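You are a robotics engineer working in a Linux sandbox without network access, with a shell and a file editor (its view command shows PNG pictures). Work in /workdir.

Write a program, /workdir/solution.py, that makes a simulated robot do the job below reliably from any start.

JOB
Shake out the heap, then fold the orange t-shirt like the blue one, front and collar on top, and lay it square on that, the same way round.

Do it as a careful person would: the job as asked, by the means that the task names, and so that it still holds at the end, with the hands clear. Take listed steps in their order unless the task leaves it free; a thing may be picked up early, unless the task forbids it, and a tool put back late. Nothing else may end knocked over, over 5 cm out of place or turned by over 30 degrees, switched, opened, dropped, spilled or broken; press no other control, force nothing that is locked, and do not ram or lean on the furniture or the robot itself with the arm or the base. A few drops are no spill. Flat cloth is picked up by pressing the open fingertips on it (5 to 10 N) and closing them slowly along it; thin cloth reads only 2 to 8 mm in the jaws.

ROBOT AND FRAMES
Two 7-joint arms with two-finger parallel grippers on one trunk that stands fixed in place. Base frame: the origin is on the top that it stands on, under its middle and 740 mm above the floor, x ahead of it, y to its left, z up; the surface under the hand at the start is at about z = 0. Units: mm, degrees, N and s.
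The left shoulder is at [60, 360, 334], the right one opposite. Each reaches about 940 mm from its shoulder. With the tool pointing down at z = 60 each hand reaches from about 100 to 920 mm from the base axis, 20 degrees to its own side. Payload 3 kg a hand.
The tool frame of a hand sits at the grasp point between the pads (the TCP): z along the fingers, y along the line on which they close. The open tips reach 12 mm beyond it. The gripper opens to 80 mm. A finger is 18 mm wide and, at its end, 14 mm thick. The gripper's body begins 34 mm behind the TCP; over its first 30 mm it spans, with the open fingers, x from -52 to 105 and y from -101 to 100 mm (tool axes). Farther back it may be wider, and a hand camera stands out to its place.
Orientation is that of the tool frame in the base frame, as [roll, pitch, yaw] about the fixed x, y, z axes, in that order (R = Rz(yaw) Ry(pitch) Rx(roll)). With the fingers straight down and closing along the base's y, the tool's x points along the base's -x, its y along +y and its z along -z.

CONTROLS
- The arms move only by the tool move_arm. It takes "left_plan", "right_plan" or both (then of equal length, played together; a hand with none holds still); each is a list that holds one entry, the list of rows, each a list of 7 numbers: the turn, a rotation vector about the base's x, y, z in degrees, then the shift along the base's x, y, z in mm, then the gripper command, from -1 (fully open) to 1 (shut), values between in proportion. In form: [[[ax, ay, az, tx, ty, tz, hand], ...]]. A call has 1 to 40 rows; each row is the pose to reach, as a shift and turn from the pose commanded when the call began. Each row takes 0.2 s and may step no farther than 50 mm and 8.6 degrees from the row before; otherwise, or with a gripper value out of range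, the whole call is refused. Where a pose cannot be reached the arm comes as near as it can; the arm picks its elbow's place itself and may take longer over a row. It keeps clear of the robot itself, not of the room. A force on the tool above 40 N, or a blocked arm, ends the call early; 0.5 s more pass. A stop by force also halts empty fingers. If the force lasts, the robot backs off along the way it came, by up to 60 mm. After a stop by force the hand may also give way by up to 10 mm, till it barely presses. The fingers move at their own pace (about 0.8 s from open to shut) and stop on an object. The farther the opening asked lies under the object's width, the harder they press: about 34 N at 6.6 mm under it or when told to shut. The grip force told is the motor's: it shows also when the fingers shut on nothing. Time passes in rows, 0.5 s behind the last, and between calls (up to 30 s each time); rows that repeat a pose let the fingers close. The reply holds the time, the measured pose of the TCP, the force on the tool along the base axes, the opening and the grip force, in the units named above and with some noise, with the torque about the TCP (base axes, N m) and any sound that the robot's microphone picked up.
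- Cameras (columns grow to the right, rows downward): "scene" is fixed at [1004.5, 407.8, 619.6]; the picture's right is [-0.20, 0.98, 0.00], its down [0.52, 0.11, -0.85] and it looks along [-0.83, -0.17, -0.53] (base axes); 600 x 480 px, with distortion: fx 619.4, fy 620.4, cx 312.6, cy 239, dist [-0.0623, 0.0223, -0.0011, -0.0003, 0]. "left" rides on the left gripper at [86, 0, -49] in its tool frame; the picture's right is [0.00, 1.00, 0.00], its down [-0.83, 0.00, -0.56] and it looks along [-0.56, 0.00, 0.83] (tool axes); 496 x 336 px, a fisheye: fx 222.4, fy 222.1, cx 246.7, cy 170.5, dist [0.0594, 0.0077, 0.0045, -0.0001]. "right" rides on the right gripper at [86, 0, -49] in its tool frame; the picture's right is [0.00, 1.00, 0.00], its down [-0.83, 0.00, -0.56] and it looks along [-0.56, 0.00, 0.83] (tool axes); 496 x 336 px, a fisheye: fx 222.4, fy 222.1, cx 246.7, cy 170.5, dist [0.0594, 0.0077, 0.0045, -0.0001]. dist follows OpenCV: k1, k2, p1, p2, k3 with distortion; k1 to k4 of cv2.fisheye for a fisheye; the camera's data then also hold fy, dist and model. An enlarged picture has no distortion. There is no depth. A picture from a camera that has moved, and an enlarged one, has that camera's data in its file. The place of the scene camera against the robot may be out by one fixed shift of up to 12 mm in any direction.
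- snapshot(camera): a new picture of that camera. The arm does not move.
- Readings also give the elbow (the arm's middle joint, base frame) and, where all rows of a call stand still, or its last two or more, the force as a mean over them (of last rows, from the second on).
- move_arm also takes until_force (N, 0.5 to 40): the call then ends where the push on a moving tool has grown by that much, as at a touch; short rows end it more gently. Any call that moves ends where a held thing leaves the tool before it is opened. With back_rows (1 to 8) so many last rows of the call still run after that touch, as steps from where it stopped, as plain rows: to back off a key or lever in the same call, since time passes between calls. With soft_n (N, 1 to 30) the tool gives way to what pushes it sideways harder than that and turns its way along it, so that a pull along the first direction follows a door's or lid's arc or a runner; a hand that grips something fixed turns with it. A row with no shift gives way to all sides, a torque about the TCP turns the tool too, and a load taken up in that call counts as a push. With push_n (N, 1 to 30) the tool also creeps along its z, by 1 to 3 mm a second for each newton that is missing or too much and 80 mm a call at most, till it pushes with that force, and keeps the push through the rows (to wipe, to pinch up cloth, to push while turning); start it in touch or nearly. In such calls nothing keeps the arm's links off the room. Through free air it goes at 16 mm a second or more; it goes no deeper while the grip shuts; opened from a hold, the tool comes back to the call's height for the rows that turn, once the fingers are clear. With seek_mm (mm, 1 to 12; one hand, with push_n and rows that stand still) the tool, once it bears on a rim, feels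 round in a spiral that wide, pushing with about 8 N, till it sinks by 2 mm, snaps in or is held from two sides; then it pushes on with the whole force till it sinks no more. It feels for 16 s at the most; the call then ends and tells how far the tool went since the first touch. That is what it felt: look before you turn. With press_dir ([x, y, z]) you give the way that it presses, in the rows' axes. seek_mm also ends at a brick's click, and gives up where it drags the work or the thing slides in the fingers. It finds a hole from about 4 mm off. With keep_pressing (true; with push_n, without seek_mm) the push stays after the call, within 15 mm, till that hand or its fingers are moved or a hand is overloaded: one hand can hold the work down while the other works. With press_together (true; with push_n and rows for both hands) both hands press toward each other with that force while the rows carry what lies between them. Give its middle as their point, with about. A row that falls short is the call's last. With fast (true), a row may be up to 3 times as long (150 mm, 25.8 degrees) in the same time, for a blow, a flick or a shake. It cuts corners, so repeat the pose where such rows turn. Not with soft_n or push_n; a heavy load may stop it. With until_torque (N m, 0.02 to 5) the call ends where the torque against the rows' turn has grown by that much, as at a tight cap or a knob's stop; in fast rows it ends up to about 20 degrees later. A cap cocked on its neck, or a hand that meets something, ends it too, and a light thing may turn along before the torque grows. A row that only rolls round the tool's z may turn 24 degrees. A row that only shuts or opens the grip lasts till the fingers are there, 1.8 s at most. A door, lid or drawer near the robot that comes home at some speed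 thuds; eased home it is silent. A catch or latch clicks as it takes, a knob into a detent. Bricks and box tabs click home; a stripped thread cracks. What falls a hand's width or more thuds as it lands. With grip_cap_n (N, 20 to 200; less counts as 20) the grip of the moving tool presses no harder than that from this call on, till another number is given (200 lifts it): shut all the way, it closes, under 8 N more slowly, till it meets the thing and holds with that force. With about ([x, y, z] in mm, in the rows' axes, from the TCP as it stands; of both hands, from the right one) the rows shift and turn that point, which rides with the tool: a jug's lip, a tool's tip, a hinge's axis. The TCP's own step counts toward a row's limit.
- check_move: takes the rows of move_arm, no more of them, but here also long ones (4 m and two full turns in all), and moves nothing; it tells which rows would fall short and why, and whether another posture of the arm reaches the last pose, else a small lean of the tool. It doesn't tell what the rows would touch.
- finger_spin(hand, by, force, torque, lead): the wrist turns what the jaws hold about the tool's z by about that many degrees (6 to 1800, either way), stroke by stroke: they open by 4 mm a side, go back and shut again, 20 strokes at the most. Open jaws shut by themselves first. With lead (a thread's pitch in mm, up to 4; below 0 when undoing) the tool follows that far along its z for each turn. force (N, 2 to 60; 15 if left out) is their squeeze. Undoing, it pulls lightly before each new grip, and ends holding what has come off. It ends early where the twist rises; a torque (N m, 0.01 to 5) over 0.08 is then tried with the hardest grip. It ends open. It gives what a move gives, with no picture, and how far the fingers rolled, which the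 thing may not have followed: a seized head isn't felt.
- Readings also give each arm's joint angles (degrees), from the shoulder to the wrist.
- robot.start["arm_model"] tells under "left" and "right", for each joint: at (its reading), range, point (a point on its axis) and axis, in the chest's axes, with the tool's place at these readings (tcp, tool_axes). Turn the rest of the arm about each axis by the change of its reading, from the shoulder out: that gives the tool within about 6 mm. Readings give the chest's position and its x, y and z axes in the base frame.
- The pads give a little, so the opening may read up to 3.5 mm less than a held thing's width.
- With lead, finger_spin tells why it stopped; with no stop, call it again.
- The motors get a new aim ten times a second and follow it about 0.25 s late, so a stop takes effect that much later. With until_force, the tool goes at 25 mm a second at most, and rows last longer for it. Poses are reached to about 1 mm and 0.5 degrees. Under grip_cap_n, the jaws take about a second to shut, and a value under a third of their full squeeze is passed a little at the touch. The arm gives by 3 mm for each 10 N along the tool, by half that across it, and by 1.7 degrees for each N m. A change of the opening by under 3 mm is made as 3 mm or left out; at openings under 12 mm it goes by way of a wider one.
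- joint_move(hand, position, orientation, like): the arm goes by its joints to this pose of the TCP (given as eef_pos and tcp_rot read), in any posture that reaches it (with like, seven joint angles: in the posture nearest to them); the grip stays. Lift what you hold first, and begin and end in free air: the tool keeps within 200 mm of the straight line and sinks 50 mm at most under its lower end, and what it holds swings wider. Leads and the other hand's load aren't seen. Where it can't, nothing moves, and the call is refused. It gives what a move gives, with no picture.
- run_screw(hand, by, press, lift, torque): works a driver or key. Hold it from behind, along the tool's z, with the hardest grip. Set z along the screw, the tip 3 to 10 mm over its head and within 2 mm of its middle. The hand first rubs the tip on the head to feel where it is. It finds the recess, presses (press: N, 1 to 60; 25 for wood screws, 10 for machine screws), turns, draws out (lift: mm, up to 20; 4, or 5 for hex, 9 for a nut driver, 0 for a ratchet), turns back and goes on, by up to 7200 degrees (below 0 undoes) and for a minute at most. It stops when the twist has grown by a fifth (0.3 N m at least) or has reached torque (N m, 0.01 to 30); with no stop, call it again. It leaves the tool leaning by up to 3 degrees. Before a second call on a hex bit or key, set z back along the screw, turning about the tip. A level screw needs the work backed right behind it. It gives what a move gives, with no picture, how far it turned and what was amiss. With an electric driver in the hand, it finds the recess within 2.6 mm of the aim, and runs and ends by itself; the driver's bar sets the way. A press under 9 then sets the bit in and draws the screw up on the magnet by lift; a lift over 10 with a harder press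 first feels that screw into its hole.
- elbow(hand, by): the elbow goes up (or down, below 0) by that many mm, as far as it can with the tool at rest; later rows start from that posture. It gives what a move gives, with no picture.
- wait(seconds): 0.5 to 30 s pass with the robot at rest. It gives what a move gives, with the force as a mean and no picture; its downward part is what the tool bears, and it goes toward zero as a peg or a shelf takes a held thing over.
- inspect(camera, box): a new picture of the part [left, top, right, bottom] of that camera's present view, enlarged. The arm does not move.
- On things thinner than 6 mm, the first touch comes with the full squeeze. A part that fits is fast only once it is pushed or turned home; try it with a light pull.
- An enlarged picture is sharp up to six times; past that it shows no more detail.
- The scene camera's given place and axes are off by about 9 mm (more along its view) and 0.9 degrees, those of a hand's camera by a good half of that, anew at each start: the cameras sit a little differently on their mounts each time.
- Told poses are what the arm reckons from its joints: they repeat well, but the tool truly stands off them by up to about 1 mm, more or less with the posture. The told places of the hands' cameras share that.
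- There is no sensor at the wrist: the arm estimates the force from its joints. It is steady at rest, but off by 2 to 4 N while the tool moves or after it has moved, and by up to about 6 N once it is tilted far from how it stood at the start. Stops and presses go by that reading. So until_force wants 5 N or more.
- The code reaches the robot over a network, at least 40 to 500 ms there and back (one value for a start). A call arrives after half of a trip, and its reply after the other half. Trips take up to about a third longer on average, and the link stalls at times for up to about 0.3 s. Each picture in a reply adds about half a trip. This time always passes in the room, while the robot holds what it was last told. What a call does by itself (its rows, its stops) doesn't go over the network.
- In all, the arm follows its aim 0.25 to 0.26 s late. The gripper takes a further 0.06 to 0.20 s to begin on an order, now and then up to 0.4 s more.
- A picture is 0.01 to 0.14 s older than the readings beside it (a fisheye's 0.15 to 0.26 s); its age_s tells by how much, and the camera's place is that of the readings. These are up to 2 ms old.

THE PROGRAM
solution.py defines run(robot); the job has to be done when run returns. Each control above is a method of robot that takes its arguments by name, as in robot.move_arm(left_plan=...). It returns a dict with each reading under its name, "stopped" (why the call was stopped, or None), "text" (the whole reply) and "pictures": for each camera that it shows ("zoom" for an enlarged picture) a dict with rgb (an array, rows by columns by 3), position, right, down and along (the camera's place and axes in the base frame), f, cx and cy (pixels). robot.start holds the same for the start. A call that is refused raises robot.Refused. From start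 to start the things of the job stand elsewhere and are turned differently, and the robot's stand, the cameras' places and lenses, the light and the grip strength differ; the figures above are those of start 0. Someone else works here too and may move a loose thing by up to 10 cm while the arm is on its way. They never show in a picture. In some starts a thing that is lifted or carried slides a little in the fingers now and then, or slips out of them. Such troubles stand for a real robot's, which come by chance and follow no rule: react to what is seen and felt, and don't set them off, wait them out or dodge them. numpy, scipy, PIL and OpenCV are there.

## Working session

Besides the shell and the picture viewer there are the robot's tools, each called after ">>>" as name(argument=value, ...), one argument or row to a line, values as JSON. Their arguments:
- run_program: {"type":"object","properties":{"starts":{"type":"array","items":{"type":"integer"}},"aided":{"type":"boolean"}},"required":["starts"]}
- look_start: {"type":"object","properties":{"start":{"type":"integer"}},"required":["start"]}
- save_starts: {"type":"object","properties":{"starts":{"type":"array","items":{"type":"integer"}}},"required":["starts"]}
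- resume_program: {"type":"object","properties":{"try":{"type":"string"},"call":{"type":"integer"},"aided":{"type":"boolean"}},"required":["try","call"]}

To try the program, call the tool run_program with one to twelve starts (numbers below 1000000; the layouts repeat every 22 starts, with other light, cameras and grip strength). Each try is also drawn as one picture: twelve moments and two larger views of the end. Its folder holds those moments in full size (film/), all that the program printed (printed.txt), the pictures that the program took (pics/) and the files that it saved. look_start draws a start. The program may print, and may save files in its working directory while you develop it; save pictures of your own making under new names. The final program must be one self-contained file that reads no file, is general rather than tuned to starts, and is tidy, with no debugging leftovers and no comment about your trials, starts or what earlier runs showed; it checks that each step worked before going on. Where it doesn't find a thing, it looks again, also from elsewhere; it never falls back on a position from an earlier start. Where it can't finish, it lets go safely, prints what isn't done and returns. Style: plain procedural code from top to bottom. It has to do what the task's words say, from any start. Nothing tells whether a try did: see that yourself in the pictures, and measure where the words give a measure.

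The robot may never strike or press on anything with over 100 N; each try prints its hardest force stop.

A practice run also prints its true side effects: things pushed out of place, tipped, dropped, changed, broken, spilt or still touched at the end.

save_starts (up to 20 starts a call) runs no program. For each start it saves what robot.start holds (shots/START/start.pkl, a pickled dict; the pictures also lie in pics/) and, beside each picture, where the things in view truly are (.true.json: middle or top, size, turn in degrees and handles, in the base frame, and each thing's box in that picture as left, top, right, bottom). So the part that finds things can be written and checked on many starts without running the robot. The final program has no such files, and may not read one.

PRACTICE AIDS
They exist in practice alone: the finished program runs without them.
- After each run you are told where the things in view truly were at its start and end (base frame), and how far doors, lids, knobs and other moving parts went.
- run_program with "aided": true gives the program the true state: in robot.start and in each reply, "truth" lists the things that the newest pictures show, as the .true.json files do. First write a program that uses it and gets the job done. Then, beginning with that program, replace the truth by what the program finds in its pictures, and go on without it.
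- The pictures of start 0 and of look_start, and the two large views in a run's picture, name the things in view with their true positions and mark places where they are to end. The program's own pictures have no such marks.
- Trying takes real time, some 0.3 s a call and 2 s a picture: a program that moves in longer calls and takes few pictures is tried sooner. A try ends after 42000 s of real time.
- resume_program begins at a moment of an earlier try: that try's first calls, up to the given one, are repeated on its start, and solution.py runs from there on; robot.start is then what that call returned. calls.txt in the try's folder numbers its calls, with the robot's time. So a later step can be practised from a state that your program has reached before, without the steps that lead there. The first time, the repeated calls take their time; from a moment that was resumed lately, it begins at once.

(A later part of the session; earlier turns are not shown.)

```bash
cd /workdir && cat dev/parts/1_head.py dev/parts/2_*.py
```

```text
"""Shakes out the orange t-shirt, folds it like the blue one and lays it square on that.

The shirt is passed from tip to tip till it hangs by its sleeves, then laid face down by its hem. Its
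sleeves and the hem's corners are folded in, it is lifted by the shoulders and laid onto the pile in an
S, front and collar on top. Every step is chosen from a new picture, so a step that failed is simply done again.

Places on the table are complex numbers, x + iy in mm. A frame is a pair (origin, direction).
A pose of a hand is [x, y, z, yaw, lean x, lean y, opening]: at yaw 0 the fingers close along y with
the camera on the robot's side, and the wrist leans by so many degrees toward x and y.
"""
import cv2
import numpy as np
from scipy.optimize import least_squares
from scipy.spatial import ConvexHull
from scipy.spatial.transform import Rotation

HANDS = ("left", "right")
OTHER = {"left": "right", "right": "left"}
SIDE = {"left": 1, "right": -1}
SHOULDER = {"left": 60 + 360j, "right": 60 - 360j}
SHOULDER_Z, UPPER_ARM, FOREARM = 334, 327, 393
CAMERA = np.array([86.0, 0, -49])
PARK = {h: np.array([460, 570 * SIDE[h], 340, -50 * SIDE[h], 0, 0, 80.0]) for h in HANDS}
# Balls (x, y, z, radius) that enclose a hand, in its tool frame, and the trunk, in the base frame.
HAND_BALLS = np.array([[0, y, -68, 36] for y in (-70, -35, 0, 35, 70)]
                      + [[0, 0, z, r] for z, r in ((-120, 50), (-165, 52), (-207, 58), (-245, 52))]
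                      + [[86, 0, -52, 27], [0, 30, -15, 20], [0, -30, -15, 20]], float)
TRUNK_BALLS = np.array([[0, 0, z, 55 if z < 160 else 25] for z in range(30, 800, 55)], float)
# The lowest points of a shut hand, and the way in which they move as it opens.
UNDERSIDE = np.array([[0, -14, 12], [0, 14, 12], [100, 0, -34]] + [[x, y, -36] for x in (-25, 25) for y in (-90, -45, 45, 90)])
JAWS = np.sign(UNDERSIDE) * [0, 1, 0] * (UNDERSIDE[:, 2:] > 0)
# At this height of the tool its fingertips press on thin cloth but just miss the bare table.
PINCH_Z = 13.4

# Half outlines: the real part runs toward the collar, the imaginary part to the side.
TOP = [-13, -1 + 46j, -27 + 100j, -42 + 140j, -58 + 170j]
SLEEVE = [-100 + 218j, -170 + 185j, -168 + 146j]
HEM = [0, 143j, -70 + 143j]
FOLDED = [87, 94 + 43j, 64 + 84j, -84 + 77j, -95]
COLLAR = np.array([70 - 50j, 55 - 39j, 44 - 25j, 38, 44 + 25j, 55 + 39j, 70 + 50j])
# How far from the shirt's middle its sides are folded, and how far below its top the shoulders are held.
FOLD_LINE, INSET = 88, 35
# How far the shirt hangs down from one tip, from two tips and from its hem.
TIP_DROP, TIPS_DROP, HEM_DROP = 420, 290, 346
TIPS_SPAN, HEM_SPAN = 368, 256
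ROUNDS = 40

CELL = 2.5
GRID = np.arange(-100, 950, CELL)[:, None] + 1j * np.arange(-850, 850, CELL)

now = {}
scene = {}


# ---------------------------------------------------------------- plane geometry

def unit(v):
    return v / (np.abs(v) + 1e-9)


def heading(degrees):
    return np.exp(1j * np.radians(degrees))


def pair_angle(v):
    """Direction of v in degrees, counted so that 90 (from the right hand to the left) is the middle."""
    return (np.angle(v, deg=True) + 90) % 360 - 90


def over(x):
    return np.maximum(x, 0)


def place(frame, local):
    return frame[0] + frame[1] * local


def local(frame, p):
    return (p - frame[0]) / frame[1]


def in_space(p, z):
    return np.stack(np.broadcast_arrays(np.real(p), np.imag(p), z), -1)


def flat(xy):
    return xy[..., 0] + 1j * xy[..., 1]


def length(v):
    return np.linalg.norm(v, axis=-1, keepdims=True) + 1e-9


def mirrored(half):
    """The whole outline, from the end of one half round to the end of the other."""
    half = np.array(half, complex)
    return np.r_[half[half.imag > 0][::-1].conj(), half]


def convex_sides(corners):
    sides = ConvexHull(np.c_[corners.real, corners.imag]).equations
    return flat(sides), -sides[:, 2]


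def outside(sides, p):
    """How far p lies outside a convex shape (below 0: inside)."""
    return ((np.asarray(p)[..., None] * sides[0].conj()).real - sides[1]).max(-1)


def off_pile(p):
    return outside(convex_sides(place(scene["pile"], mirrored(FOLDED))), p)


def height(p, slope=45):
    """Height of what cloth at p lies on; beside the pile it slopes down to the table."""
    return scene["pile_top"] * np.clip(1 - off_pile(p) / slope, 0, 1)


# ---------------------------------------------------------------- the arms

def pose(p, z, yaw, lean=0, opening=0):
    return np.stack(np.broadcast_arrays(np.real(p), np.imag(p), z, yaw, np.real(lean), np.imag(lean), opening), -1) * 1.0


def lean_of(poses):
    return flat(poses[..., 4:])


def leaning(lean):
    return Rotation.from_rotvec(in_space(1j * lean, 0).reshape(-1, 3), degrees=True)


def tool_axes(poses):
    """The tool's x, y and z as rows."""
    yaw = heading(poses[..., 3])
    upright = np.stack([in_space(-yaw, 0), in_space(1j * yaw, 0), in_space(0 * yaw, -1)], -2)
    return upright @ leaning(lean_of(poses)).inv().as_matrix().reshape(upright.shape)


def turn_of(poses):
    return Rotation.from_matrix(tool_axes(poses).swapaxes(-1, -2))


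def across(v, axis):
    v = v - (v * axis).sum(-1, keepdims=True) * axis
    return v / length(v)


def wrist(h, poses):
    """The wrist's middle and the flange, as seen from the shoulder."""
    slant = heading(abs(lean_of(poses)))
    up = in_space(unit(lean_of(poses)) * slant.imag, slant.real)
    flange = poses[..., :3] + 210 * up - in_space(SHOULDER[h], SHOULDER_Z)
    return flange - 88 * across(flange, up), flange


def elbow(middle):
    """Where the elbow stands over an arm whose wrist has this middle."""
    reach = length(middle)
    along = (UPPER_ARM**2 + reach**2 - FOREARM**2) / (2 * reach)
    return middle / reach * along + across(np.eye(3)[2], middle / reach) * np.sqrt(over(UPPER_ARM**2 - along**2))


def leaned(h, poses):
    """The poses, leaning just enough to keep the wrist in easy reach and off the trunk, and the elbow off a wall behind.

    Near the table the jaws stay level.
    """
    tried = np.repeat(poses[..., None, :], 28, -2)
    radial, yaw, free = flat(tried) - SHOULDER[h], heading(tried[..., 3]), 1.5 * over(tried[..., 2] - 20)
    near = np.hypot(abs(radial), tried[..., 2] + 210 - SHOULDER_Z) < 620
    lean = lean_of(tried) + np.arange(0, 56, 2) * np.where(near, unit(unit(radial) + 2), -unit(radial))
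    lean = np.clip((lean / yaw).real, -12 - free, 24 + free) + 1j * np.clip((lean / yaw).imag, -free, free)
    tried[..., 4], tried[..., 5] = (lean * yaw).real, (lean * yaw).imag
    middle, flange = wrist(h, tried)
    strain = over(228 - length(middle)[..., 0]) + over(length(middle)[..., 0] - 690) + over(265 - abs(flat(flange)))
    strain += over(-(flat(elbow(middle)) / unit(flat(middle))).real - 85) + over(190 - abs(flat(middle) + SHOULDER[h]))
    return np.take_along_axis(tried, strain.round().argmin(-1)[..., None, None], -2)[..., 0, :]


def arm_balls(h, poses):
    w = wrist(h, poses)[0]
    bend = elbow(w)
    links = [bend + (w - bend) * k for k in np.linspace(0, 1, 6)] + [bend * k for k in (0, 0.35, 0.7)]
    links += [0 * w - [0, 0, down] for down in (90, 180, 270)] + [w + in_space(-60j * SIDE[h] * unit(flat(w)), 0)]
    centres = np.concatenate([poses[..., None, :3] + HAND_BALLS[:, :3] @ tool_axes(poses),
                              np.stack(links, -2) + in_space(SHOULDER[h], SHOULDER_Z)], -2)
    return centres, np.r_[HAND_BALLS[:, 3], 84, 84, 80, 76, 70, 66, [70] * 3, 80, 80, 90, 78]


def clearance(a, b):
    apart = np.linalg.norm(a[0][..., :, None, :] - b[0][..., None, :, :], axis=-1)
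    return (apart - a[1][:, None] - b[1]).min((-1, -2))


def shut_hands():
    return [h for h in HANDS if now[h][6] == 0]


def room(poses, others=None):
    """The least margin, in mm, of these poses to the arms' limits, the trunk, the pile and each other.

    Unless others tells where it is, a hand without poses is taken to hold still if shut, else to park.
    """
    others = others or {**PARK, **{h: now[h] for h in shut_hands()}}
    poses = {h: leaned(h, p) for h, p in poses.items()}
    balls = {h: arm_balls(h, poses.get(h, others[h])) for h in HANDS}
    margins = [clearance(balls["left"], balls["right"])]
    for h, p in poses.items():
        middle, flange = wrist(h, p)
        reach = length(middle)[..., 0]
        twist = SIDE[h] * (np.angle(flat(flange), deg=True) - p[..., 3]) - 45
        margins += [2 * (reach - 214), 2 * (706 - reach), 3 * (155 - abs(twist)), abs(flat(middle) + SHOULDER[h]) - 170,
                    clearance((balls[h][0], np.minimum(balls[h][1], 62)), (TRUNK_BALLS[:, :3], TRUNK_BALLS[:, 3])) - 8]
        if "pile" in scene:
            low = p[..., None, :3] + (UNDERSIDE + JAWS * p[..., None, 6:] / 2) @ tool_axes(p)
            margins.append(8 * (low[..., 2] - height(flat(low), 18) + 2).min(-1))
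    return np.min(np.broadcast_arrays(*margins), 0)


def take_bearings(hands):
    """Takes the measured poses as those from which the next rows are counted."""
    for h in hands:
        side, _, fingers = Rotation.from_euler("xyz", now["reply"][h + "_tcp_rot"], degrees=True).as_matrix().T
        lean = -unit(flat(fingers)) * np.degrees(np.arctan2(abs(flat(fingers)), -fingers[2]))
        middle = -90 * SIDE[h]
        yaw = middle + np.angle(-flat(leaning(-lean).apply(side)[0]) / heading(middle), deg=True)
        opening = min(now["reply"][h + "_opening"], 80)
        now[h] = np.r_[now["reply"][h + "_eef_pos"], yaw, lean.real, lean.imag, opening * (opening > 20)]


def rows_through(ways, speed):
    """Rows from the present poses through the waypoints, in steps of at most speed mm."""
    stops = {h: np.vstack([now[h], leaned(h, np.array(way, ndmin=2))]) for h, way in ways.items()}
    legs = np.array([np.diff(s, axis=0) for s in stops.values()])
    need = np.maximum(length(legs[..., :3]) / speed, length(legs[..., 3:6]) / (speed / 6))
    counts = np.ceil(need.max(0)[:, 0]).astype(int)
    rows = {}
    for h, s in stops.items():
        rows[h] = np.vstack([np.linspace(a, b, n + 1)[1:] for a, b, n in zip(s, s[1:], counts)])
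        rows[h][:, 6] = np.repeat(s[1:, 6], counts)
    return rows


def go(ways, speed=45, may_stop=False, anyway=False, **options):
    """Moves the hands through their waypoints; raises RuntimeError where that does not come off."""
    rows = rows_through(rows_through(ways, speed), speed * 1.08)
    if not anyway and room(rows, now).min() < min(-8, room({h: now[h] for h in rows}, now) - 2):
        raise RuntimeError("no room for the move")
    for first in range(0, len(next(iter(rows.values()))), 40):
        plans = {}
        for h in rows:
            part = rows[h][first:first + 40]
            turns = (turn_of(part) * turn_of(now[h]).inv()).as_rotvec(degrees=True)
            plans[h + "_plan"] = [np.c_[turns, part[:, :3] - now[h][:3], 1 - part[:, 6] / 40].tolist()]
        now["reply"] = reply = now["robot"].move_arm(**plans, **options, fast=speed > 45)
        now.update({h: rows[h][:first + 40][-1] for h in rows})
        if reply["stopped"] or any(length(now[h][:3] - reply[h + "_eef_pos"]) > 12 for h in rows):
            take_bearings(rows)
            if not may_stop:
                raise RuntimeError(reply["stopped"] or "a hand fell short")


def arc(h, start, goal):
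    """Waypoints that lead round the arm's own shoulder, well above the table."""
    way = np.linspace(start, goal, 4 + int(length((goal - start)[:4])[0] / 60))
    ends = flat(way[[0, -1]]) - SHOULDER[h]
    p = SHOULDER[h] + np.linspace(*abs(ends), len(way)) * np.exp(1j * np.linspace(*np.angle(ends), len(way)))
    return np.vstack([pose(p, np.maximum(way[:, 2], 150), way[:, 3], lean_of(way), goal[6])[1:-1], goal])


def swing(h, goal):
    """Takes an empty hand to this pose by its joints, with the elbow straight above the arm."""
    w, flange = wrist(h, goal)
    reach, bearing = length(w)[0], np.angle(flat(flange), deg=True)
    raised = np.degrees(np.arcsin(w[2] / reach) + np.arccos((UPPER_ARM**2 + reach**2 - FOREARM**2) / (2 * UPPER_ARM * reach)))
    bend = 206.7 - np.degrees(np.arccos((UPPER_ARM**2 + FOREARM**2 - reach**2) / (2 * UPPER_ARM * FOREARM)))
    joints = np.array([-SIDE[h] * bearing, 75.4 - raised, 0, bend, 0, 104.6 + raised - bend, SIDE[h] * (goal[3] - bearing)])
    try:
        now["reply"] = now["robot"].joint_move(hand=h, position=goal[:3].tolist(), like=joints.tolist(),
                                               orientation=turn_of(goal).as_euler("xyz", degrees=True).tolist())
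    except now["robot"].Refused:
        return go({h: arc(h, now[h], goal)}, 100)
    take_bearings([h])
    if length(now[h][:3] - goal[:3]) > 12:
        raise RuntimeError(now["reply"]["stopped"] or "a hand fell short")


def travel(goals):
    """Takes the empty hands to these poses, in an order that keeps them apart. An empty hand with none parks."""
    def merit(order):
        places, least = dict(now), 25
        for h, goal in order:
            least = min(least, room({h: arc(h, places[h], goal)}, places).min())
            places[h] = goal
        return least - 3 * len(order)

    moves = [(h, leaned(h, goals.get(h, PARK[h]))) for h in HANDS if h not in shut_hands()]
    moves = sorted(((h, goal) for h, goal in moves if length((goal - now[h])[:6]) > 8), key=lambda m: m[0] in goals)
    orders = [moves, moves[::-1]]
    orders += [[(h, PARK[h]) for h, _ in order[-count:]] + order for order in orders for count in (1, 2)]
    for h, goal in max(orders, key=merit):
        swing(h, goal)
```

```bash
cd /workdir && cat dev/parts/3_*.py
```

```text
# ---------------------------------------------------------------- seeing

def camera_axes(picture):
    return np.array([picture["right"], picture["down"], picture["along"]], float).T


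def corrected(picture):
    """The picture with its camera's place and axes put right."""
    error, axes = scene["camera_error"][HANDS.index(picture["hand"])], camera_axes(picture)
    right, down, along = (axes @ Rotation.from_rotvec(error[3:], degrees=True).as_matrix()).T
    return {**picture, "position": picture["position"] + axes @ error[:3], "right": right, "down": down, "along": along}


def from_above(picture, z, grid=GRID):
    """The logarithm of a hand camera's colours at the grid's places; nan where it does not see them."""
    x, y, depth = np.moveaxis((in_space(grid, z) - picture["position"]) @ camera_axes(picture), -1, 0)
    angle = np.arctan2(np.hypot(x, y), depth)
    spread = angle * np.polyval([*picture["dist"][3::-1], 1], angle**2) / (np.hypot(x, y) + 1e-9)
    u, v = picture["cx"] + picture["f"] * x * spread, picture["cy"] + picture["fy"] * y * spread
    rgb = cv2.GaussianBlur(picture["rgb"].astype("f4"), (0, 0), 0.6)
    colours = np.log(cv2.remap(rgb, u.astype("f4"), v.astype("f4"), cv2.INTER_LINEAR) + 4)
    above_fingers = v < picture["cy"] + 60
    colours[~(above_fingers & (v > 1) & (u > 1) & (u < rgb.shape[1] - 2) & (angle < 1.02))] = np.nan
    return colours


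def warmth(colours):
    return colours[..., 0] - colours[..., 2]


def redness(colours):
    return colours[..., 0] - 1.5 * colours[..., 1] + 0.5 * colours[..., 2]


def disc(mm):
    return cv2.getStructuringElement(cv2.MORPH_ELLIPSE, (2 * round(mm / CELL) + 1,) * 2)


def grown(mask, mm):
    return cv2.dilate(mask.astype("u1"), disc(mm)) > 0


def cleaned(mask, mm):
    return cv2.morphologyEx(mask.astype("u1"), cv2.MORPH_OPEN, disc(mm)) > 0


def value_at(image, p):
    cell = (np.asarray(p) - GRID[0, 0]) / CELL
    return image[np.clip(np.rint(cell.real).astype(int), 0, GRID.shape[0] - 1),
                 np.clip(np.rint(cell.imag).astype(int), 0, GRID.shape[1] - 1)]


def area(mask):
    return mask.sum() * CELL**2


def blobs(mask):
    """The mask's separate parts with their holes filled, the largest first."""
    contours = cv2.findContours(mask.astype("u1"), cv2.RETR_EXTERNAL, cv2.CHAIN_APPROX_NONE)[0]
    return [cv2.drawContours(np.zeros(mask.shape, "u1"), [c], 0, 1, -1) > 0
            for c in sorted(contours, key=cv2.contourArea, reverse=True)[:4]]


def even_outline(corners, smooth=1):
    """Points about 6 mm apart along a closed polygon, with their outward normals."""
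    corners = np.r_[corners, corners[0]]
    way = np.r_[0, np.cumsum(abs(np.diff(corners)))]
    points = np.interp(np.linspace(0, way[-1], max(int(way[-1] / 6), 8), endpoint=False), way, corners)
    normals = unit(np.roll(points, -smooth) - np.roll(points, smooth)) / 1j
    return points, normals * np.sign((points.conj() * normals).real.sum())


def outline(mask):
    contour = max(cv2.findContours(mask.astype("u1"), cv2.RETR_EXTERNAL, cv2.CHAIN_APPROX_NONE)[0], key=len)
    points, normals = even_outline(GRID[contour[:, 0, 1], contour[:, 0, 0]], 2)
    return points + normals * CELL / 2, normals


def pattern(half):
    """The points and normals of a symmetric piece of outline that is open at its near end."""
    corners = mirrored(half)
    points, normals = even_outline(corners)
    return part_of((points, normals), (abs(points.real - corners[-1].real) > 1) | (abs(points.imag) > corners[-1].imag))


def part_of(edge, chosen):
    return edge[0][chosen], edge[1][chosen]


def misfit(edge, model, frame):
    """Distances between seen points (rows) and model points (columns); large where they face apart."""
    facing = (edge[1][:, None] / (model[1] * frame[1])).real
    return abs(edge[0][:, None] - place(frame, model[0])) + 100 * over(0.85 - facing)


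def refine(edge, model, frame):
    """Slides and turns the frame till the model lies on the nearest parts of the seen edge."""
    origin, direction = frame
    for reach in (16, 12, 9, 7, 5, 5):
        distances = misfit(edge, model, (origin, direction))
        nearest, weight = distances.argmin(1), np.exp(-(distances.min(1) / reach) ** 2 / 4)
        points, normals = place((origin, direction), model[0][nearest]), model[1][nearest] * direction
        pivot = np.average(points, weights=weight + 1e-9)
        slopes = np.c_[normals.real, normals.imag, (1j * (points - pivot) / normals).real / 100] * weight[:, None]
        gaps = ((edge[0] - points) / normals).real * weight
        x, y, turn = np.linalg.solve(slopes.T @ slopes + 0.3 * np.eye(3), slopes.T @ gaps)
        origin = pivot + x + 1j * y + (origin - pivot) * np.exp(1j * turn / 100)
        direction = direction * np.exp(1j * turn / 100)
    return origin, direction


def fits(edge, model, directions, count):
    """Frames in which the model lies on much of the seen edge, found by voting."""
    found, middle = [], edge[0].mean()
    for direction in directions:
        i, j = np.nonzero((edge[1][:, None] / (model[1] * direction)).real > 0.96)
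        cells = (edge[0][i] - model[0][j] * direction - middle) / 6 + 100 + 100j
        votes = np.histogram2d(cells.real, cells.imag, 200, [[0, 200]] * 2)[0]
        votes = cv2.GaussianBlur(votes, (0, 0), 1)
        x, y = np.unravel_index(votes.argmax(), votes.shape)
        found.append((votes.max(), middle + 6 * (x - 99.5 + 1j * (y - 99.5)), direction))
    peaks = []
    for _, origin, direction in sorted(found, key=lambda f: -f[0]):
        if all(abs(origin - o) + 200 * abs(direction - d) > 60 for o, d in peaks):
            peaks.append((origin, direction))
    return [refine(edge, model, frame) for frame in peaks[:count]]


def matched(edge, model, frame, tolerance=8):
    """For each model point, how well (0 to 1) the seen edge runs through it."""
    return np.exp(-(over(misfit(edge, model, frame).min(0) - 3) / tolerance) ** 2)


def grain_matches(pictures):
    """Pairs of rays (two picture numbers, two directions in their cameras) that meet the same wood grain."""
    grains = []
    for picture in pictures:
        colours = from_above(picture, 0)
        wood = (warmth(colours) > 0.35) & (redness(colours) < 0.27)
        grey = np.nan_to_num(colours.mean(-1), nan=4)
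        grain = cv2.GaussianBlur(grey, (0, 0), 0.5) - cv2.GaussianBlur(grey, (0, 0), 4)
        grain /= np.sqrt(cv2.GaussianBlur(grain**2, (0, 0), 8) + 1e-4)
        wood &= (abs(GRID.real - 380) < 430) & (abs(GRID.imag) < 680)
        grains.append((np.clip(128 + 45 * grain, 0, 255).astype("u1"), ~grown(~wood, 28)))
    pairs = []
    for i, j in zip(*np.triu_indices(len(pictures), 1)):
        both = (grains[i][1] & grains[j][1]).astype("u1")
        spots = cv2.goodFeaturesToTrack(grains[i][0], 150, 0.01, 12, mask=both, blockSize=15)
        for u, v in [] if spots is None else spots[:, 0].astype(int):
            window, patch = grains[j][0][v - 21:v + 22, u - 21:u + 22], grains[i][0][v - 13:v + 14, u - 13:u + 14]
            score = cv2.matchTemplate(window, patch, cv2.TM_CCOEFF_NORMED)
            a, b = np.unravel_index(score.argmax(), score.shape)
            if score[a, b] < 0.55 or min(a, b) < 1 or max(a, b) > 15:
                continue
            peak = score[a - 1:a + 2, b - 1:b + 2]
            da, db = np.gradient(peak)
            mixed = (da[1, 2] - da[1, 0]) / 2
            bend = [[np.diff(peak[:, 1], 2)[0], mixed], [mixed, np.diff(peak[1], 2)[0]]]
            if np.linalg.eigvalsh(bend).max() < -0.015:
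                shift = CELL * flat([a - 8, b - 8] - np.linalg.solve(bend, [da[1, 1], db[1, 1]]))
                rays = [(in_space(p, 0) - pictures[k]["position"]) @ camera_axes(pictures[k])
                        for k, p in ((i, GRID[v, u]), (j, GRID[v, u] + shift))]
                pairs.append([i, j, *rays[0], *rays[1]])
    return np.array(pairs).reshape(-1, 8)


def calibrate(pictures):
    """Finds how the hand cameras sit on their mounts, so that all pictures agree on the table's grain."""
    def disagreement(error, pairs, scale):
        scene["camera_error"] = error.reshape(2, 6)
        views = [corrected(p) for p in pictures]
        places, axes = np.array([v["position"] for v in views]), np.array([camera_axes(v) for v in views])
        hits = []
        for k, ray in ((pairs[:, 0].astype(int), pairs[:, 2:5]), (pairs[:, 1].astype(int), pairs[:, 5:])):
            ray = np.einsum("nij,nj->ni", axes[k], ray)
            hits.append(places[k, :2] - ray[:, :2] * places[k, 2:] / ray[:, 2:])
        return np.r_[(hits[0] - hits[1]).ravel() / scale, error / np.tile([4, 4, 6, 0.5, 0.5, 0.5], 2)]

    scene["camera_error"] = np.zeros((2, 6))
    for scale in (3, 1):
        pairs = grain_matches([corrected(p) for p in pictures])
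        best = least_squares(disagreement, scene["camera_error"].ravel(), loss="cauchy", args=(pairs, scale))
        scene["camera_error"] = best.x.reshape(2, 6)


def median_seen(views):
    """The median over the views that see a place; 0 where none does."""
    views = np.sort(views, 0)
    count = np.isfinite(views).sum(0, keepdims=True)
    middle = [np.take_along_axis(views, k, 0)[0] for k in (over(count - 1) // 2, count // 2)]
    return np.nan_to_num(np.mean(middle, 0))


def find_pile(pictures):
    """Finds the blue shirt, its height from the pictures' parallax and its collar from outline and seam."""
    model, guess = even_outline(mirrored(FOLDED)), 30
    views = [from_above(p, guess) for p in pictures]
    best = (0.6, None)
    for blob in blobs(cleaned(median_seen([warmth(v) for v in views]) < -0.1, 10)):
        edge = outline(blob)
        for frame in fits(edge, model, heading(np.arange(0, 360, 5)), 1):
            best = max(best, (matched(edge, model, frame).mean(), blob), key=lambda b: b[0])
    if best[1] is None:
        return False
    near = grown(best[1], 25)
    whole = [k for k, v in enumerate(views) if np.isfinite(v[near]).all()
             and 0.85 < area(near & (warmth(v) < -0.1)) / area(best[1]) < 1.2]
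    if not whole:
        return False
    slopes, places = [[0, 0, 0.05]], [0.05 * guess]
    for k in whole:
        middle, eye = GRID[near & (warmth(views[k]) < -0.1)].mean(), np.array(pictures[k]["position"])
        lean = (flat(eye) - middle) / (eye[2] - guess)
        slopes += [[1, 0, -lean.real], [0, 1, -lean.imag]]
        places += [(middle - lean * guess).real, (middle - lean * guess).imag]
    x, y, z = np.linalg.lstsq(slopes, places, rcond=None)[0]
    scene["pile_top"] = z + 13
    colours = median_seen([from_above(pictures[k], z + 8) for k in whole])
    edge = outline(blobs(cleaned(near & (warmth(colours) < -0.1), 10))[0])
    grey = cv2.GaussianBlur(colours.mean(-1), (0, 0), 1)

    def likeness(frame):
        seam = value_at(grey, place(frame, COLLAR - 14)) - value_at(grey, place(frame, COLLAR))
        return matched(edge, model, frame, 4).mean() + 3 * np.median(seam)

    first = fits(edge, model, heading(np.arange(0, 360, 5)), 1)[0]
    scene["pile"] = max((refine(edge, model, (x + 1j * y, first[1] * 1j**k)) for k in range(4)), key=likeness)
    return True


def find_table(pictures):
    """Finds the table's four edges. One that does not show clearly is put just beyond what stands on it."""
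    slopes = []
    for colours in (from_above(p, 0) for p in pictures):
        tints = cv2.GaussianBlur(np.dstack([warmth(colours), 2 * redness(colours), colours.mean(-1) / 2]), (0, 0), 1.3)
        slopes.append(np.gradient(tints, CELL, axis=(0, 1)))
    slope = flat(np.moveaxis(median_seen(slopes), 0, -1))
    strength = length(abs(slope))[..., 0]
    steep = strength > 0.002
    weight = np.minimum(strength[steep] / 0.006, 1) * CELL**2 / 12
    slope, points = slope[steep] / strength[steep][:, None], GRID[steep]
    standing = np.r_[list(SHOULDER.values()), place(scene["pile"], mirrored(FOLDED))]

    def edge_toward(normal):
        nearest = (standing / normal).real.max()
        beyond = (points / normal).real - nearest
        square_on = ((slope / normal).real ** 2).sum(1) ** 2
        lengths = np.bincount((beyond[beyond > 0] / 4).astype(int), (weight * square_on)[beyond > 0], 400)
        lengths = np.convolve(lengths, np.ones(3), "same") - np.convolve(lengths, np.ones(21) / 7, "same")
        return lengths.max(), nearest + (4 * lengths.argmax() + 2 if lengths.max() > 280 else 45)

    def sides(angle):
        return np.array([edge_toward(heading(angle) * 1j**k) for k in range(4)])

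    angle = max(np.arange(0, 90, 1.5), key=lambda a: sides(a)[:, 0].sum())
    angle = max(angle + np.arange(-1, 1.1, 0.5), key=lambda a: sides(a)[:, 0].sum())
    scene["table"] = heading(angle) * 1j ** np.arange(4), sides(angle)[:, 1]


def follow_pile(pictures):
    """Keeps the pile's place up to date from as much of its edge as shows."""
    points, normals = [], []
    for picture in pictures:
        colours = from_above(picture, scene["pile_top"] - 5)
        blue = cleaned((warmth(colours) < -0.1) & (abs(GRID - scene["pile"][0]) < 260), 5)
        blue &= outside(scene["table"], GRID) < 20
        for blob in blobs(blue):
            p, n = outline(blob)
            beside = value_at(colours, p + 9 * n)
            free = (redness(beside) < scene["wood"] + 0.1) & (warmth(beside) > 0.5) & (area(blob) > 1500)
            points, normals = np.r_[points, p[free]], np.r_[normals, n[free]]
    if len(points) > 40:
        edge, model = (points, normals), even_outline(mirrored(FOLDED))
        frames = fits(edge, model, scene["pile"][1] * heading(np.arange(-40, 41, 5)), 1)
        frames.append(refine(edge, model, scene["pile"]))
        shares = [matched(edge, model, frame, 4).mean() for frame in frames]
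        if max(shares) > 0.45:
            scene["pile"] = frames[int(shares[1] > shares[0] - 0.1)]


def find_shirt(colours):
    """What a view from above shows of the orange shirt, or None."""
    on_table = (outside(scene["table"], GRID) < -3) & (abs(GRID) > 70)
    for h in HANDS:
        on_table &= abs(GRID - SHOULDER[h]) > 105
    red, warm = (cv2.GaussianBlur(tint(colours), (0, 0), 0.7) for tint in (redness, warmth))
    wood = on_table & (warm > 0.5) & (red < 0.27)
    if area(wood) < 5000:
        return None
    scene["wood"] = np.median(red[wood])
    orange = cleaned(on_table & (red > scene["wood"] + 0.125) & (warm > red + 0.33), 2.5)
    parts = blobs(orange)
    if not parts or area(parts[0]) < 4000:
        return None
    pale = cleaned((warm < 0.55) & (warm > -0.05) & ~grown(warm < -0.2, 8), 4)
    near = grown(parts[0], 40)
    pale &= near & (outside(convex_sides(GRID[orange & near]), GRID) < 0)
    mask = blobs(orange | grown(pale, 4))[0]
    return {"mask": mask, "edge": outline(mask), "print": GRID[pale & mask], "middle": GRID[mask].mean(),
            "whole": np.isfinite(red[grown(mask, 10)]).all()}


def eye(p, z, yaw, tilt=22):
    """The pose that puts a hand's camera at this place, looking nearly straight down."""
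    poses = pose(p, z, yaw, tilt * heading(yaw), 80)
    poses[..., :3] -= CAMERA @ tool_axes(poses)
    return poses


def snap(hands):
    now["robot"].wait(seconds=0.5)
    return [{**now["robot"].snapshot(camera=h)["pictures"][h], "hand": h} for h in hands]


def survey(turn=0):
    """Looks over the whole table from six places; gives the middle of the orange shirt, or None."""
    pictures = []
    for p, z, yaw, tilt in ((400 + 200j, 620, 0, 22), (430 + 400j, 500, -80, 22), (520 + 230j, 520, -165, 30)):
        travel({h: eye(p.real + 1j * SIDE[h] * (p.imag + 2 * turn), z, SIDE[h] * (yaw + turn), tilt) for h in HANDS})
        pictures += snap(HANDS)
    calibrate(pictures)
    pictures = [corrected(p) for p in pictures]
    if not find_pile(pictures):
        return None
    find_table(pictures)
    shirt = find_shirt(median_seen([from_above(p, 4) for p in pictures]))
    return shirt and shirt["middle"]


def glance(p, z=520):
    """Looks down on p with an empty hand; gives what shows of the shirt, or None."""
    choices = []
    for h in HANDS:
        if h not in shut_hands():
            poses = eye(p, z, -90 * SIDE[h] + np.arange(-120, 121, 15))
            effort = abs(poses[:, 3] - now[h][3]) + abs(p - SHOULDER[h]) - 30 * np.minimum(room({h: poses}), 25)
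            effort += 40 * abs(lean_of(leaned(h, poses)) - lean_of(poses))
            choices.append((effort.min(), h, poses[effort.argmin()]))
    _, h, goal = min(choices, key=lambda c: c[0])
    travel({h: goal})
    picture = corrected(snap([h])[0])
    follow_pile([picture])
    shirt = find_shirt(from_above(picture, height(GRID) + 4))
    if shirt:
        scene["shirt"] = shirt["middle"]
    return shirt


def look():
    """Looks at the shirt where it is thought to lie, and again till all of it is in view."""
    for z in (540, 580, 620):
        shirt = glance(scene["shirt"], z)
        if shirt and shirt["whole"]:
            break
    return shirt
```

```bash
cd /workdir && cat dev/parts/4_*.py dev/parts/5_*.py
```

```text
# ---------------------------------------------------------------- handling cloth

def holding(hands, middle, z, angle, span=0, roll=10):
    """Poses of shut hands that stand span apart along angle, with their cameras outward.

    The wrists of hands that are close together roll apart, unless the arm is bent too sharply for that.
    """
    poses = {}
    for h in hands:
        outward = SIDE[h] * heading(angle)
        p = middle + outward * span / 2
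        lean = (len(hands) == 2) * (np.asarray(span) < 200) * np.clip((abs(p - SHOULDER[h]) + z - 390) / 8, 0, roll)
        poses[h] = pose(p, np.maximum(z, height(p, 5) + 22), angle - 90 - 90 * SIDE[h], outward * lean)
    return poses


def descent(h, grip, opening, inward, levels):
    """Poses so far above a pinch, with the jaws open and the finger on the inward side over the grip."""
    p = flat(grip) - inward * opening / 2
    lean = lean_of(leaned(h, pose(p, PINCH_Z, grip[..., 3], lean_of(grip))))
    z = PINCH_Z + 0.15 * abs(lean) + scene["pile_top"] * (off_pile(p) < -5)
    return pose(p[..., None], z[..., None] + levels, grip[..., 3:4], lean[..., None], opening)


def pinch_room(grips, opening, inward=0):
    return room({h: descent(h, grip, opening, inward, [135, 60, 0]) for h, grip in grips.items()}).min(-1)


def holds(h, least=0.7):
    return h in shut_hands() and least < now["reply"][h + "_opening"]


def check_hold(hands):
    for h in hands:
        if not holds(h):
            raise RuntimeError(f"the {h} hand holds no cloth")


def pinch(grips, opening, inward=0, least=1.5):
    """Presses the open fingertips on the cloth and shuts them slowly; the one on the inward side stands still."""
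    above = {h: descent(h, grip, opening, inward, [135, 42]) for h, grip in grips.items()}
    aside = {h: flat(grip) - np.mean([flat(g) for g in grips.values()]) for h, grip in grips.items()}
    travel({h: way[0] + pose(unit(aside[h]) * over(150 - abs(aside[h])), 0, 0) for h, way in above.items()})
    go(above, 100)
    gaps = np.r_[np.linspace(opening, 12, 5), 0, 0]
    for h, grip in grips.items():
        way = descent(h, grip, opening, inward, [25, 20, 15, 10, 6, 4, 2])
        for deeper in (0, 0.6, 1.2):
            go({h: way}, may_stop=True, until_force=12)
            z = max(way[-1, 2] - 2, now["reply"][h + "_eef_pos"][2] - 2.2) - deeper
            go({h: pose(flat(grip) - inward * gaps / 2, z + (gaps == 0), grip[3], lean_of(way[-1]), gaps)}, may_stop=True)
            if holds(h, least) or z > way[-1, 2] + 8:
                break
            go({h: pose(flat(now[h]), now[h][2] + np.array([4, 4, 4]), grip[3], lean_of(now[h]), opening)})
    check_hold(grips)


def let_go(hands, toward, opening, stroke=0, climb=0):
    """Opens with one finger standing still, strokes the cloth's edge flat and rises."""
    shifts = toward * (opening * np.array([0.25] + [0.5] * 6) + stroke * np.array([0, 0, 0, 0.5, 1, 1, 1]))
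    rises = np.array([0, 0, 0, climb / 2, climb, 50, 110])
    gaps = opening * np.array([0.5] + [1] * 6)
    keep = [0, 1, 2, 3, 4, 5, 6] if stroke > 20 else [0, 1, 2, 4, 5, 6] if stroke else [0, 1, 2, 5, 6]
    go({h: pose(flat(now[h]) + shifts, now[h][2] + rises, now[h][3], lean_of(now[h]), gaps)[keep] for h in hands}, anyway=True)


def set_down(hands):
    """Lowers what these hands hold, opens them and lifts them clear."""
    ways = {}
    for h in hands:
        low = min(now[h][2], height(flat(now[h])) + 45)
        lean = unit(lean_of(now[h])) * min(abs(lean_of(now[h])), 12) * (abs(flat(now["left"] - now["right"])) < 200)
        ways[h] = pose(flat(now[h]), low + np.array([0, 0, 0, 0, 110]), now[h][3], lean, np.array([0, 34, 34, 34, 34]))
    go(ways)


def lift(goals, speed):
    """Peels the held shirt off the table and takes it to these poses."""
    start, end = (np.mean([flat(poses[h]) for h in goals]) for poses in (now, goals))
    middle = start + (scene["shirt"] - start) * np.array([0.08, 0.3, 0.4, 0.2, 0]) + (end - start) * np.array([0, 0, 0, 0.5, 1])
    share, ways = np.array([0, 0.1, 0.4, 0.7, 1]), {}
    for h, goal in goals.items():
        first, last = flat(now[h]) - start + 1e-6, flat(goal) - end + 1e-6
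        ways[h] = now[h] + np.outer(share, goal - now[h])
        z = now[h][2] + (goal[2] - now[h][2]) * np.array([0.15, 0.5, 1, 1, 1])
        ways[h][:, :3] = in_space(middle + first * (last / first) ** share, z)
    go(ways, speed)
    check_hold(goals)


def recover(keep_hold):
    """After a hitch: opens the hands and lifts them clear. One that holds the shirt up may keep it."""
    now["reply"] = now["robot"].wait(seconds=0.5)
    take_bearings(HANDS)
    keeper = [h for h in HANDS if keep_hold and holds(h) and now[h][2] > 120][:1]
    for h in (None, *HANDS):
        try:
            if h is None:
                if not keeper and any(map(holds, HANDS)):
                    set_down(shut_hands())
            elif h in keeper:
                scene["shirt"] = flat(now[h])
            elif now[h][6] == 0 or now[h][2] < 120:
                go({h: pose(flat(now[h]), now[h][2] + np.zeros(3), now[h][3], lean_of(now[h]), 34)}, anyway=True)
                go({h: pose(flat(now[h]), max(now[h][2], 150), now[h][3], lean_of(now[h]), 34)})
        except (RuntimeError, now["robot"].Refused) as hitch:
            print("while letting go:", hitch)


# ---------------------------------------------------------------- choosing places

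def awkward(h, p):
    """How hard it is for this hand to work at p."""
    reach = abs(p - SHOULDER[h])
    cramped = over(310 - reach) + 2 * over(280 - reach) + 3 * over(260 - abs(p - SHOULDER[OTHER[h]]))
    return cramped + over(reach - 680) + over(170 - np.real(p))


def pair_cost(frame, spot):
    """How hard it is to work with the left hand at this spot of the frame and the right one opposite."""
    askew = abs(np.angle(frame[1], deg=True))
    return awkward("left", place(frame, spot)) + awkward("right", place(frame, np.conj(spot))) + askew / 4


def crowding(frame, half):
    """The cost of a cloth of this half outline reaching onto the pile, against the arms or over the table's edge."""
    free = [off_pile(GRID) - 15, -outside(scene["table"], GRID) - 5] + [abs(GRID - s) - 105 for s in SHOULDER.values()]
    rim = even_outline(mirrored(half))[0]
    points = place((frame[0][:, None], frame[1][:, None]), np.r_[rim[::4], (rim[::12] + rim.mean()) / 2, rim.mean()])
    depth = over(-value_at(np.min(free, 0), points)).max(1)
    return 5 * depth + depth**2 / 4


def spots(xs, ys, angles, lengths=0):
    """Every combination of a place, a direction and a length."""
    return [a.ravel() for a in np.meshgrid(xs[:, None] + 1j * ys, heading(angles), lengths)]


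def cheapest(cost, margin):
    """The index of the cheapest candidate that leaves the arms room (margin gives that)."""
    for chunk in np.argsort(cost)[:1600].reshape(-1, 40):
        spare = margin(chunk)
        if spare.max() > 6:
            return chunk[np.argmin(cost[chunk] + over(20 - spare) + 1e4 * (spare <= 6))]
    raise RuntimeError("no room to lay the shirt")


# ---------------------------------------------------------------- shaking out

def shake_and_lay(hands, frame, laid, cost, drop, spans, taut=0):
    """Lifts the held shirt, shakes it and lays its free end out flat; the hands keep their hold.

    The cheapest of the candidates is taken: frame is where the free end comes to lie, pointing away
    from the hands, and laid is the length that is laid. Gives the frame that was taken.
    """
    def way(k):
        away, far = frame[1][k, None], laid[k, None]
        back = np.array([-20, -65, 25, -20, 5, 0, 0, 0]) + far * np.array([0, 0, 0, 0, 0, 0.5, 1, 1])
        z = drop - back + taut * over(back) + [95, 95, 95, 50, 0, 0, 0, 0]
        z[..., -1] = np.minimum(z[..., -1], 45)
        span = spans[0] + (spans[1] - spans[0]) * np.array([0, 0, 0, 0, 0, 0.5, 1, 1])
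        angle = pair_angle(away * (1j if len(hands) == 2 else -SIDE[hands[0]]))
        return holding(hands, frame[0][k, None] - away * back, z, angle, span)

    k = cheapest(cost, lambda k: (room(way(k), PARK) + [0, 10, 10, 0, 0, 0, 0, 0]).min(-1))
    ways = way(k)
    scene["lay"] = None, None
    lift({h: p[0] for h, p in ways.items()}, 90)
    go({h: p[[2, 1] * 3 + [0] * 5] for h, p in ways.items()}, 135)
    go({h: p[3:-1] for h, p in ways.items()})
    scene["shirt"] = frame[0][k] - frame[1][k] * min(laid[k], 280) / 2
    check_hold(hands)
    return frame[0][k], frame[1][k]


def lay_in_line(h):
    """Lays the shirt that hangs from this hand in a line, with its lowest tip toward the other hand."""
    end, away, laid = spots(np.arange(160, 401, 20), SIDE[h] * np.arange(20, 261, 20),
                            -90 * SIDE[h] + np.arange(-45, 46, 7.5), 270)
    frame = (end + away * laid, away)
    cost = crowding(frame, [100 + 70j, -300 + 70j]) / 2 + 2 * awkward(OTHER[h], place(frame, 66)) + awkward(h, end) / 2
    cost += abs(frame[0] - 280 + 50j * SIDE[h]) / 3
    return shake_and_lay([h], frame, laid, cost, TIP_DROP, (0, 0))


def toward_trunk(longest):
    """Candidates for a lay with both hands that ends before the trunk: frames, lengths and the cost of the hands' place."""
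    end, away, laid = spots(np.arange(110, 291, 15), np.arange(-90, 91, 15), np.arange(-45, 46, 7.5), np.arange(longest, 99, -10))
    return (end + away * laid, away), laid, longest - laid + 0.15 * pair_cost((end, away), 130j)


def lay_by_tips(span, keeper=None, changes=2):
    """Lays out what hangs below the two held tips; below both sleeves that is the hem.

    The keeper holds on while the other hand looks for a better tip and changes over to it.
    """
    frame, laid, cost = toward_trunk(190)
    cost += crowding(frame, [12 + 150j, -90 + 170j, -190 + 170j]) + pair_cost(frame, -30 + 128j)
    lay = shake_and_lay(HANDS, frame, laid, cost, TIPS_DROP, (span, min(span, 260)))
    if keeper:
        free = OTHER[keeper]
        set_down([free])
        shirt = glance(place(lay, -70 + 70j * SIDE[free]))
        if shirt and not flat_hem(shirt, lay):
            top = free_sleeve(shirt, lay)
            if top and top[1] == SIDE[free] and sleeve(shirt, *top)[0] == free and abs(top[0][1] - lay[1]) > 0.27:
                take([free], *sleeve(shirt, *top)[1])
                return lay_by_tips(TIPS_SPAN)
            if not top and changes:
                take([free], *just_inside(shirt, outermost(shirt, lay, -40 + 40j * SIDE[free], 1, 150)))
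                return lay_by_tips(250, free, changes - 1)
    set_down(shut_hands())
    scene["lay"] = "by two tips", lay


def hem_lays():
    """Candidates for a lay by the hem: frames, lengths and costs. Only where room is short may the neck reach onto the pile."""
    frame, laid, cost = toward_trunk(HEM_DROP - 16)
    cost += crowding(frame, [-55, 8 + 72j, -35 + 195j, -90 + 230j, -170 + 195j, -250 + 145j]) + pair_cost(frame, -45 + 72j)
    cost += sum(np.minimum(*(awkward(h, place(frame, -102 + s)) for h in HANDS)) for s in (160j, -160j))
    return frame, laid, cost + 1.3 * over(30 - off_pile(frame[0])) + 1.5 * over(245 - laid)


def lay_by_hem(grips, inward):
    """Takes the hem's corners and lays the shirt out with its collar away from the robot.

    What finds no room before the trunk is laid back over the shirt.
    """
    pinch(grips, 30, inward)
    lay = shake_and_lay(HANDS, *hem_lays(), HEM_DROP, (HEM_SPAN, HEM_SPAN), 0.1)
    along = local(lay, flat(now["left"] + now["right"]) / 2).real
    rest = HEM_DROP + along
    if rest > 90:
        way = place(lay, along + (rest - 90) * np.array([0, 0.7, 1]))
        go(holding(HANDS, way, 45 + (rest - 90) * np.array([1, 0.7, 0]), pair_angle(1j * lay[1]), HEM_SPAN))
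    set_down(HANDS)
    scene["lay"] = "by the hem", lay


def take(hands, spot, inward):
    """Pinches this spot across the inward direction with the first of these hands that has room; gives that hand."""
    angles = 90 + np.arange(-120, 121, 15)
    for h in hands:
        grips = holding([h], spot, 0, angles)
        spare = pinch_room(grips, 40)
        k = np.argmax(np.minimum(spare, 20) - abs(angles - 90) / 30 + 5 * abs((heading(angles) / inward).real))
        if spare[k] > 0:
            pinch({h: grips[h][k]}, 40)
            return h
    raise RuntimeError("the shirt is out of reach")


def just_inside(shirt, tip):
    """A spot on the cloth just inside this point of its outline, and the direction that leads there."""
    inward = unit(GRID[shirt["mask"] & (abs(GRID - tip) < 45)].mean() - tip)
    return tip + 24 * inward, inward


def outermost(shirt, frame, around, outward, within):
    """The outline's outermost point near this place of the frame."""
    points = local(frame, shirt["edge"][0])
    return shirt["edge"][0][np.argmax((points / outward).real - 100 * over(abs(points - around) - within))]


def best_fit(shirt, model, directions):
    frame = fits(shirt["edge"], model, directions, 1)[0]
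    return matched(shirt["edge"], model, frame).mean(), frame


def face_up(shirt, around):
    return np.sum(abs(shirt["print"] - around) < 70) * CELL**2 > 1000


def flat_hem(shirt, lay):
    """The grips for the hem's corners and their inward direction, if the hem lies flat there; else None."""
    share, frame = best_fit(shirt, pattern(HEM), lay[1] * heading(np.arange(-24, 25, 3)))
    left, right = (outermost(shirt, frame, 143j * side, 1 + 1j * side, 50) - frame[1] * (38 + 18j * side) for side in (1, -1))
    if share > 0.75 and area(shirt["mask"]) > 52000:
        return holding(HANDS, (left + right) / 2, 0, pair_angle(left - right), abs(left - right)), 1j * unit(left - right)
    return None


def sleeve(shirt, frame, side):
    """The hand that has to take this sleeve for the shirt to end face down, and where to take it."""
    hand = "left" if (side > 0) != face_up(shirt, place(frame, -145)) else "right"
    return hand, just_inside(shirt, outermost(shirt, frame, -110 + 190j * side, 1j * side, 80))


def free_sleeve(shirt, lay):
    """Where a shoulder with its sleeve lies flat: the frame of the shirt's top and the side of that sleeve; else None."""
    model, found = pattern(TOP + SLEEVE), []
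    for side in (1, -1):
        shown = part_of(model, side * model[0].imag > -100)
        found.append((*best_fit(shirt, shown, lay[1] * heading(-side * np.arange(-5, 71, 3))), side))
    share, frame, side = max(found, key=lambda f: f[0])
    return (frame, side) if share > 0.7 and abs(np.angle(frame[1] / lay[1], deg=True)) < 56 else None


def spread(h, owner, doubt=40):
    """Passes the shirt on till it hangs by a true tip in the owner's hand; then lays it out by that and the lowest tip.

    From a true tip the shirt is longest. The more doubt there is about the hold, the more length is asked for.
    """
    for passes in range(5):
        line = lay_in_line(h)
        for held in (True, False):
            shirt = glance(line[0])
            if shirt is None:
                raise RuntimeError("the shirt is out of sight")
            tip = outermost(shirt, line, -80, 1, 220)
            beyond = local(line, tip).real
            if held and h == owner and beyond > 12 + doubt - 15 * passes**2:
                take([OTHER[h]], *just_inside(shirt, tip))
                return lay_by_tips(min(330 + beyond, TIPS_SPAN), owner)
            if held:
                set_down([h])
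        owner = OTHER[owner]
        h = take([owner, OTHER[owner]], *just_inside(shirt, tip))
    raise RuntimeError("the shirt stays tangled")


def spread_by_sleeve(shirt, frame, sides):
    owner, where = min((sleeve(shirt, frame, side) for side in sides), key=lambda s: awkward(s[0], s[1][0]))
    spread(take([owner, OTHER[owner]], *where), owner, 0)


def spread_by_tip(shirt, merit):
    """Spreads the shirt from the point of its outline with the most merit that can be taken well."""
    points = shirt["edge"][0]
    unsound = over(outside(scene["table"], points) + 30) + over(25 - off_pile(points))
    unsound += np.minimum(*(awkward(h, points) for h in HANDS))
    luck = now["dice"].uniform(0, 1 + 40 * scene["hitches"], len(points))
    spot, inward = just_inside(shirt, points[np.argmax(merit - unsound + luck)])
    h = take(sorted(HANDS, key=lambda h: awkward(h, spot) + abs(spot - SHOULDER[h]) / 20), spot, inward)
    spread(h, h)


def spread_further(shirt, lay):
    """Goes on from a lay by two tips: to the hem if that lies flat, else toward a hold on both sleeves."""
    hem = flat_hem(shirt, lay)
    if hem and pinch_room(hem[0], 30, hem[1]) > -3:
        return lay_by_hem(*hem)
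    if top := free_sleeve(shirt, lay):
        return spread_by_sleeve(shirt, top[0], top[1:])
    return spread_by_tip(shirt, local(lay, shirt["edge"][0]).real)
```

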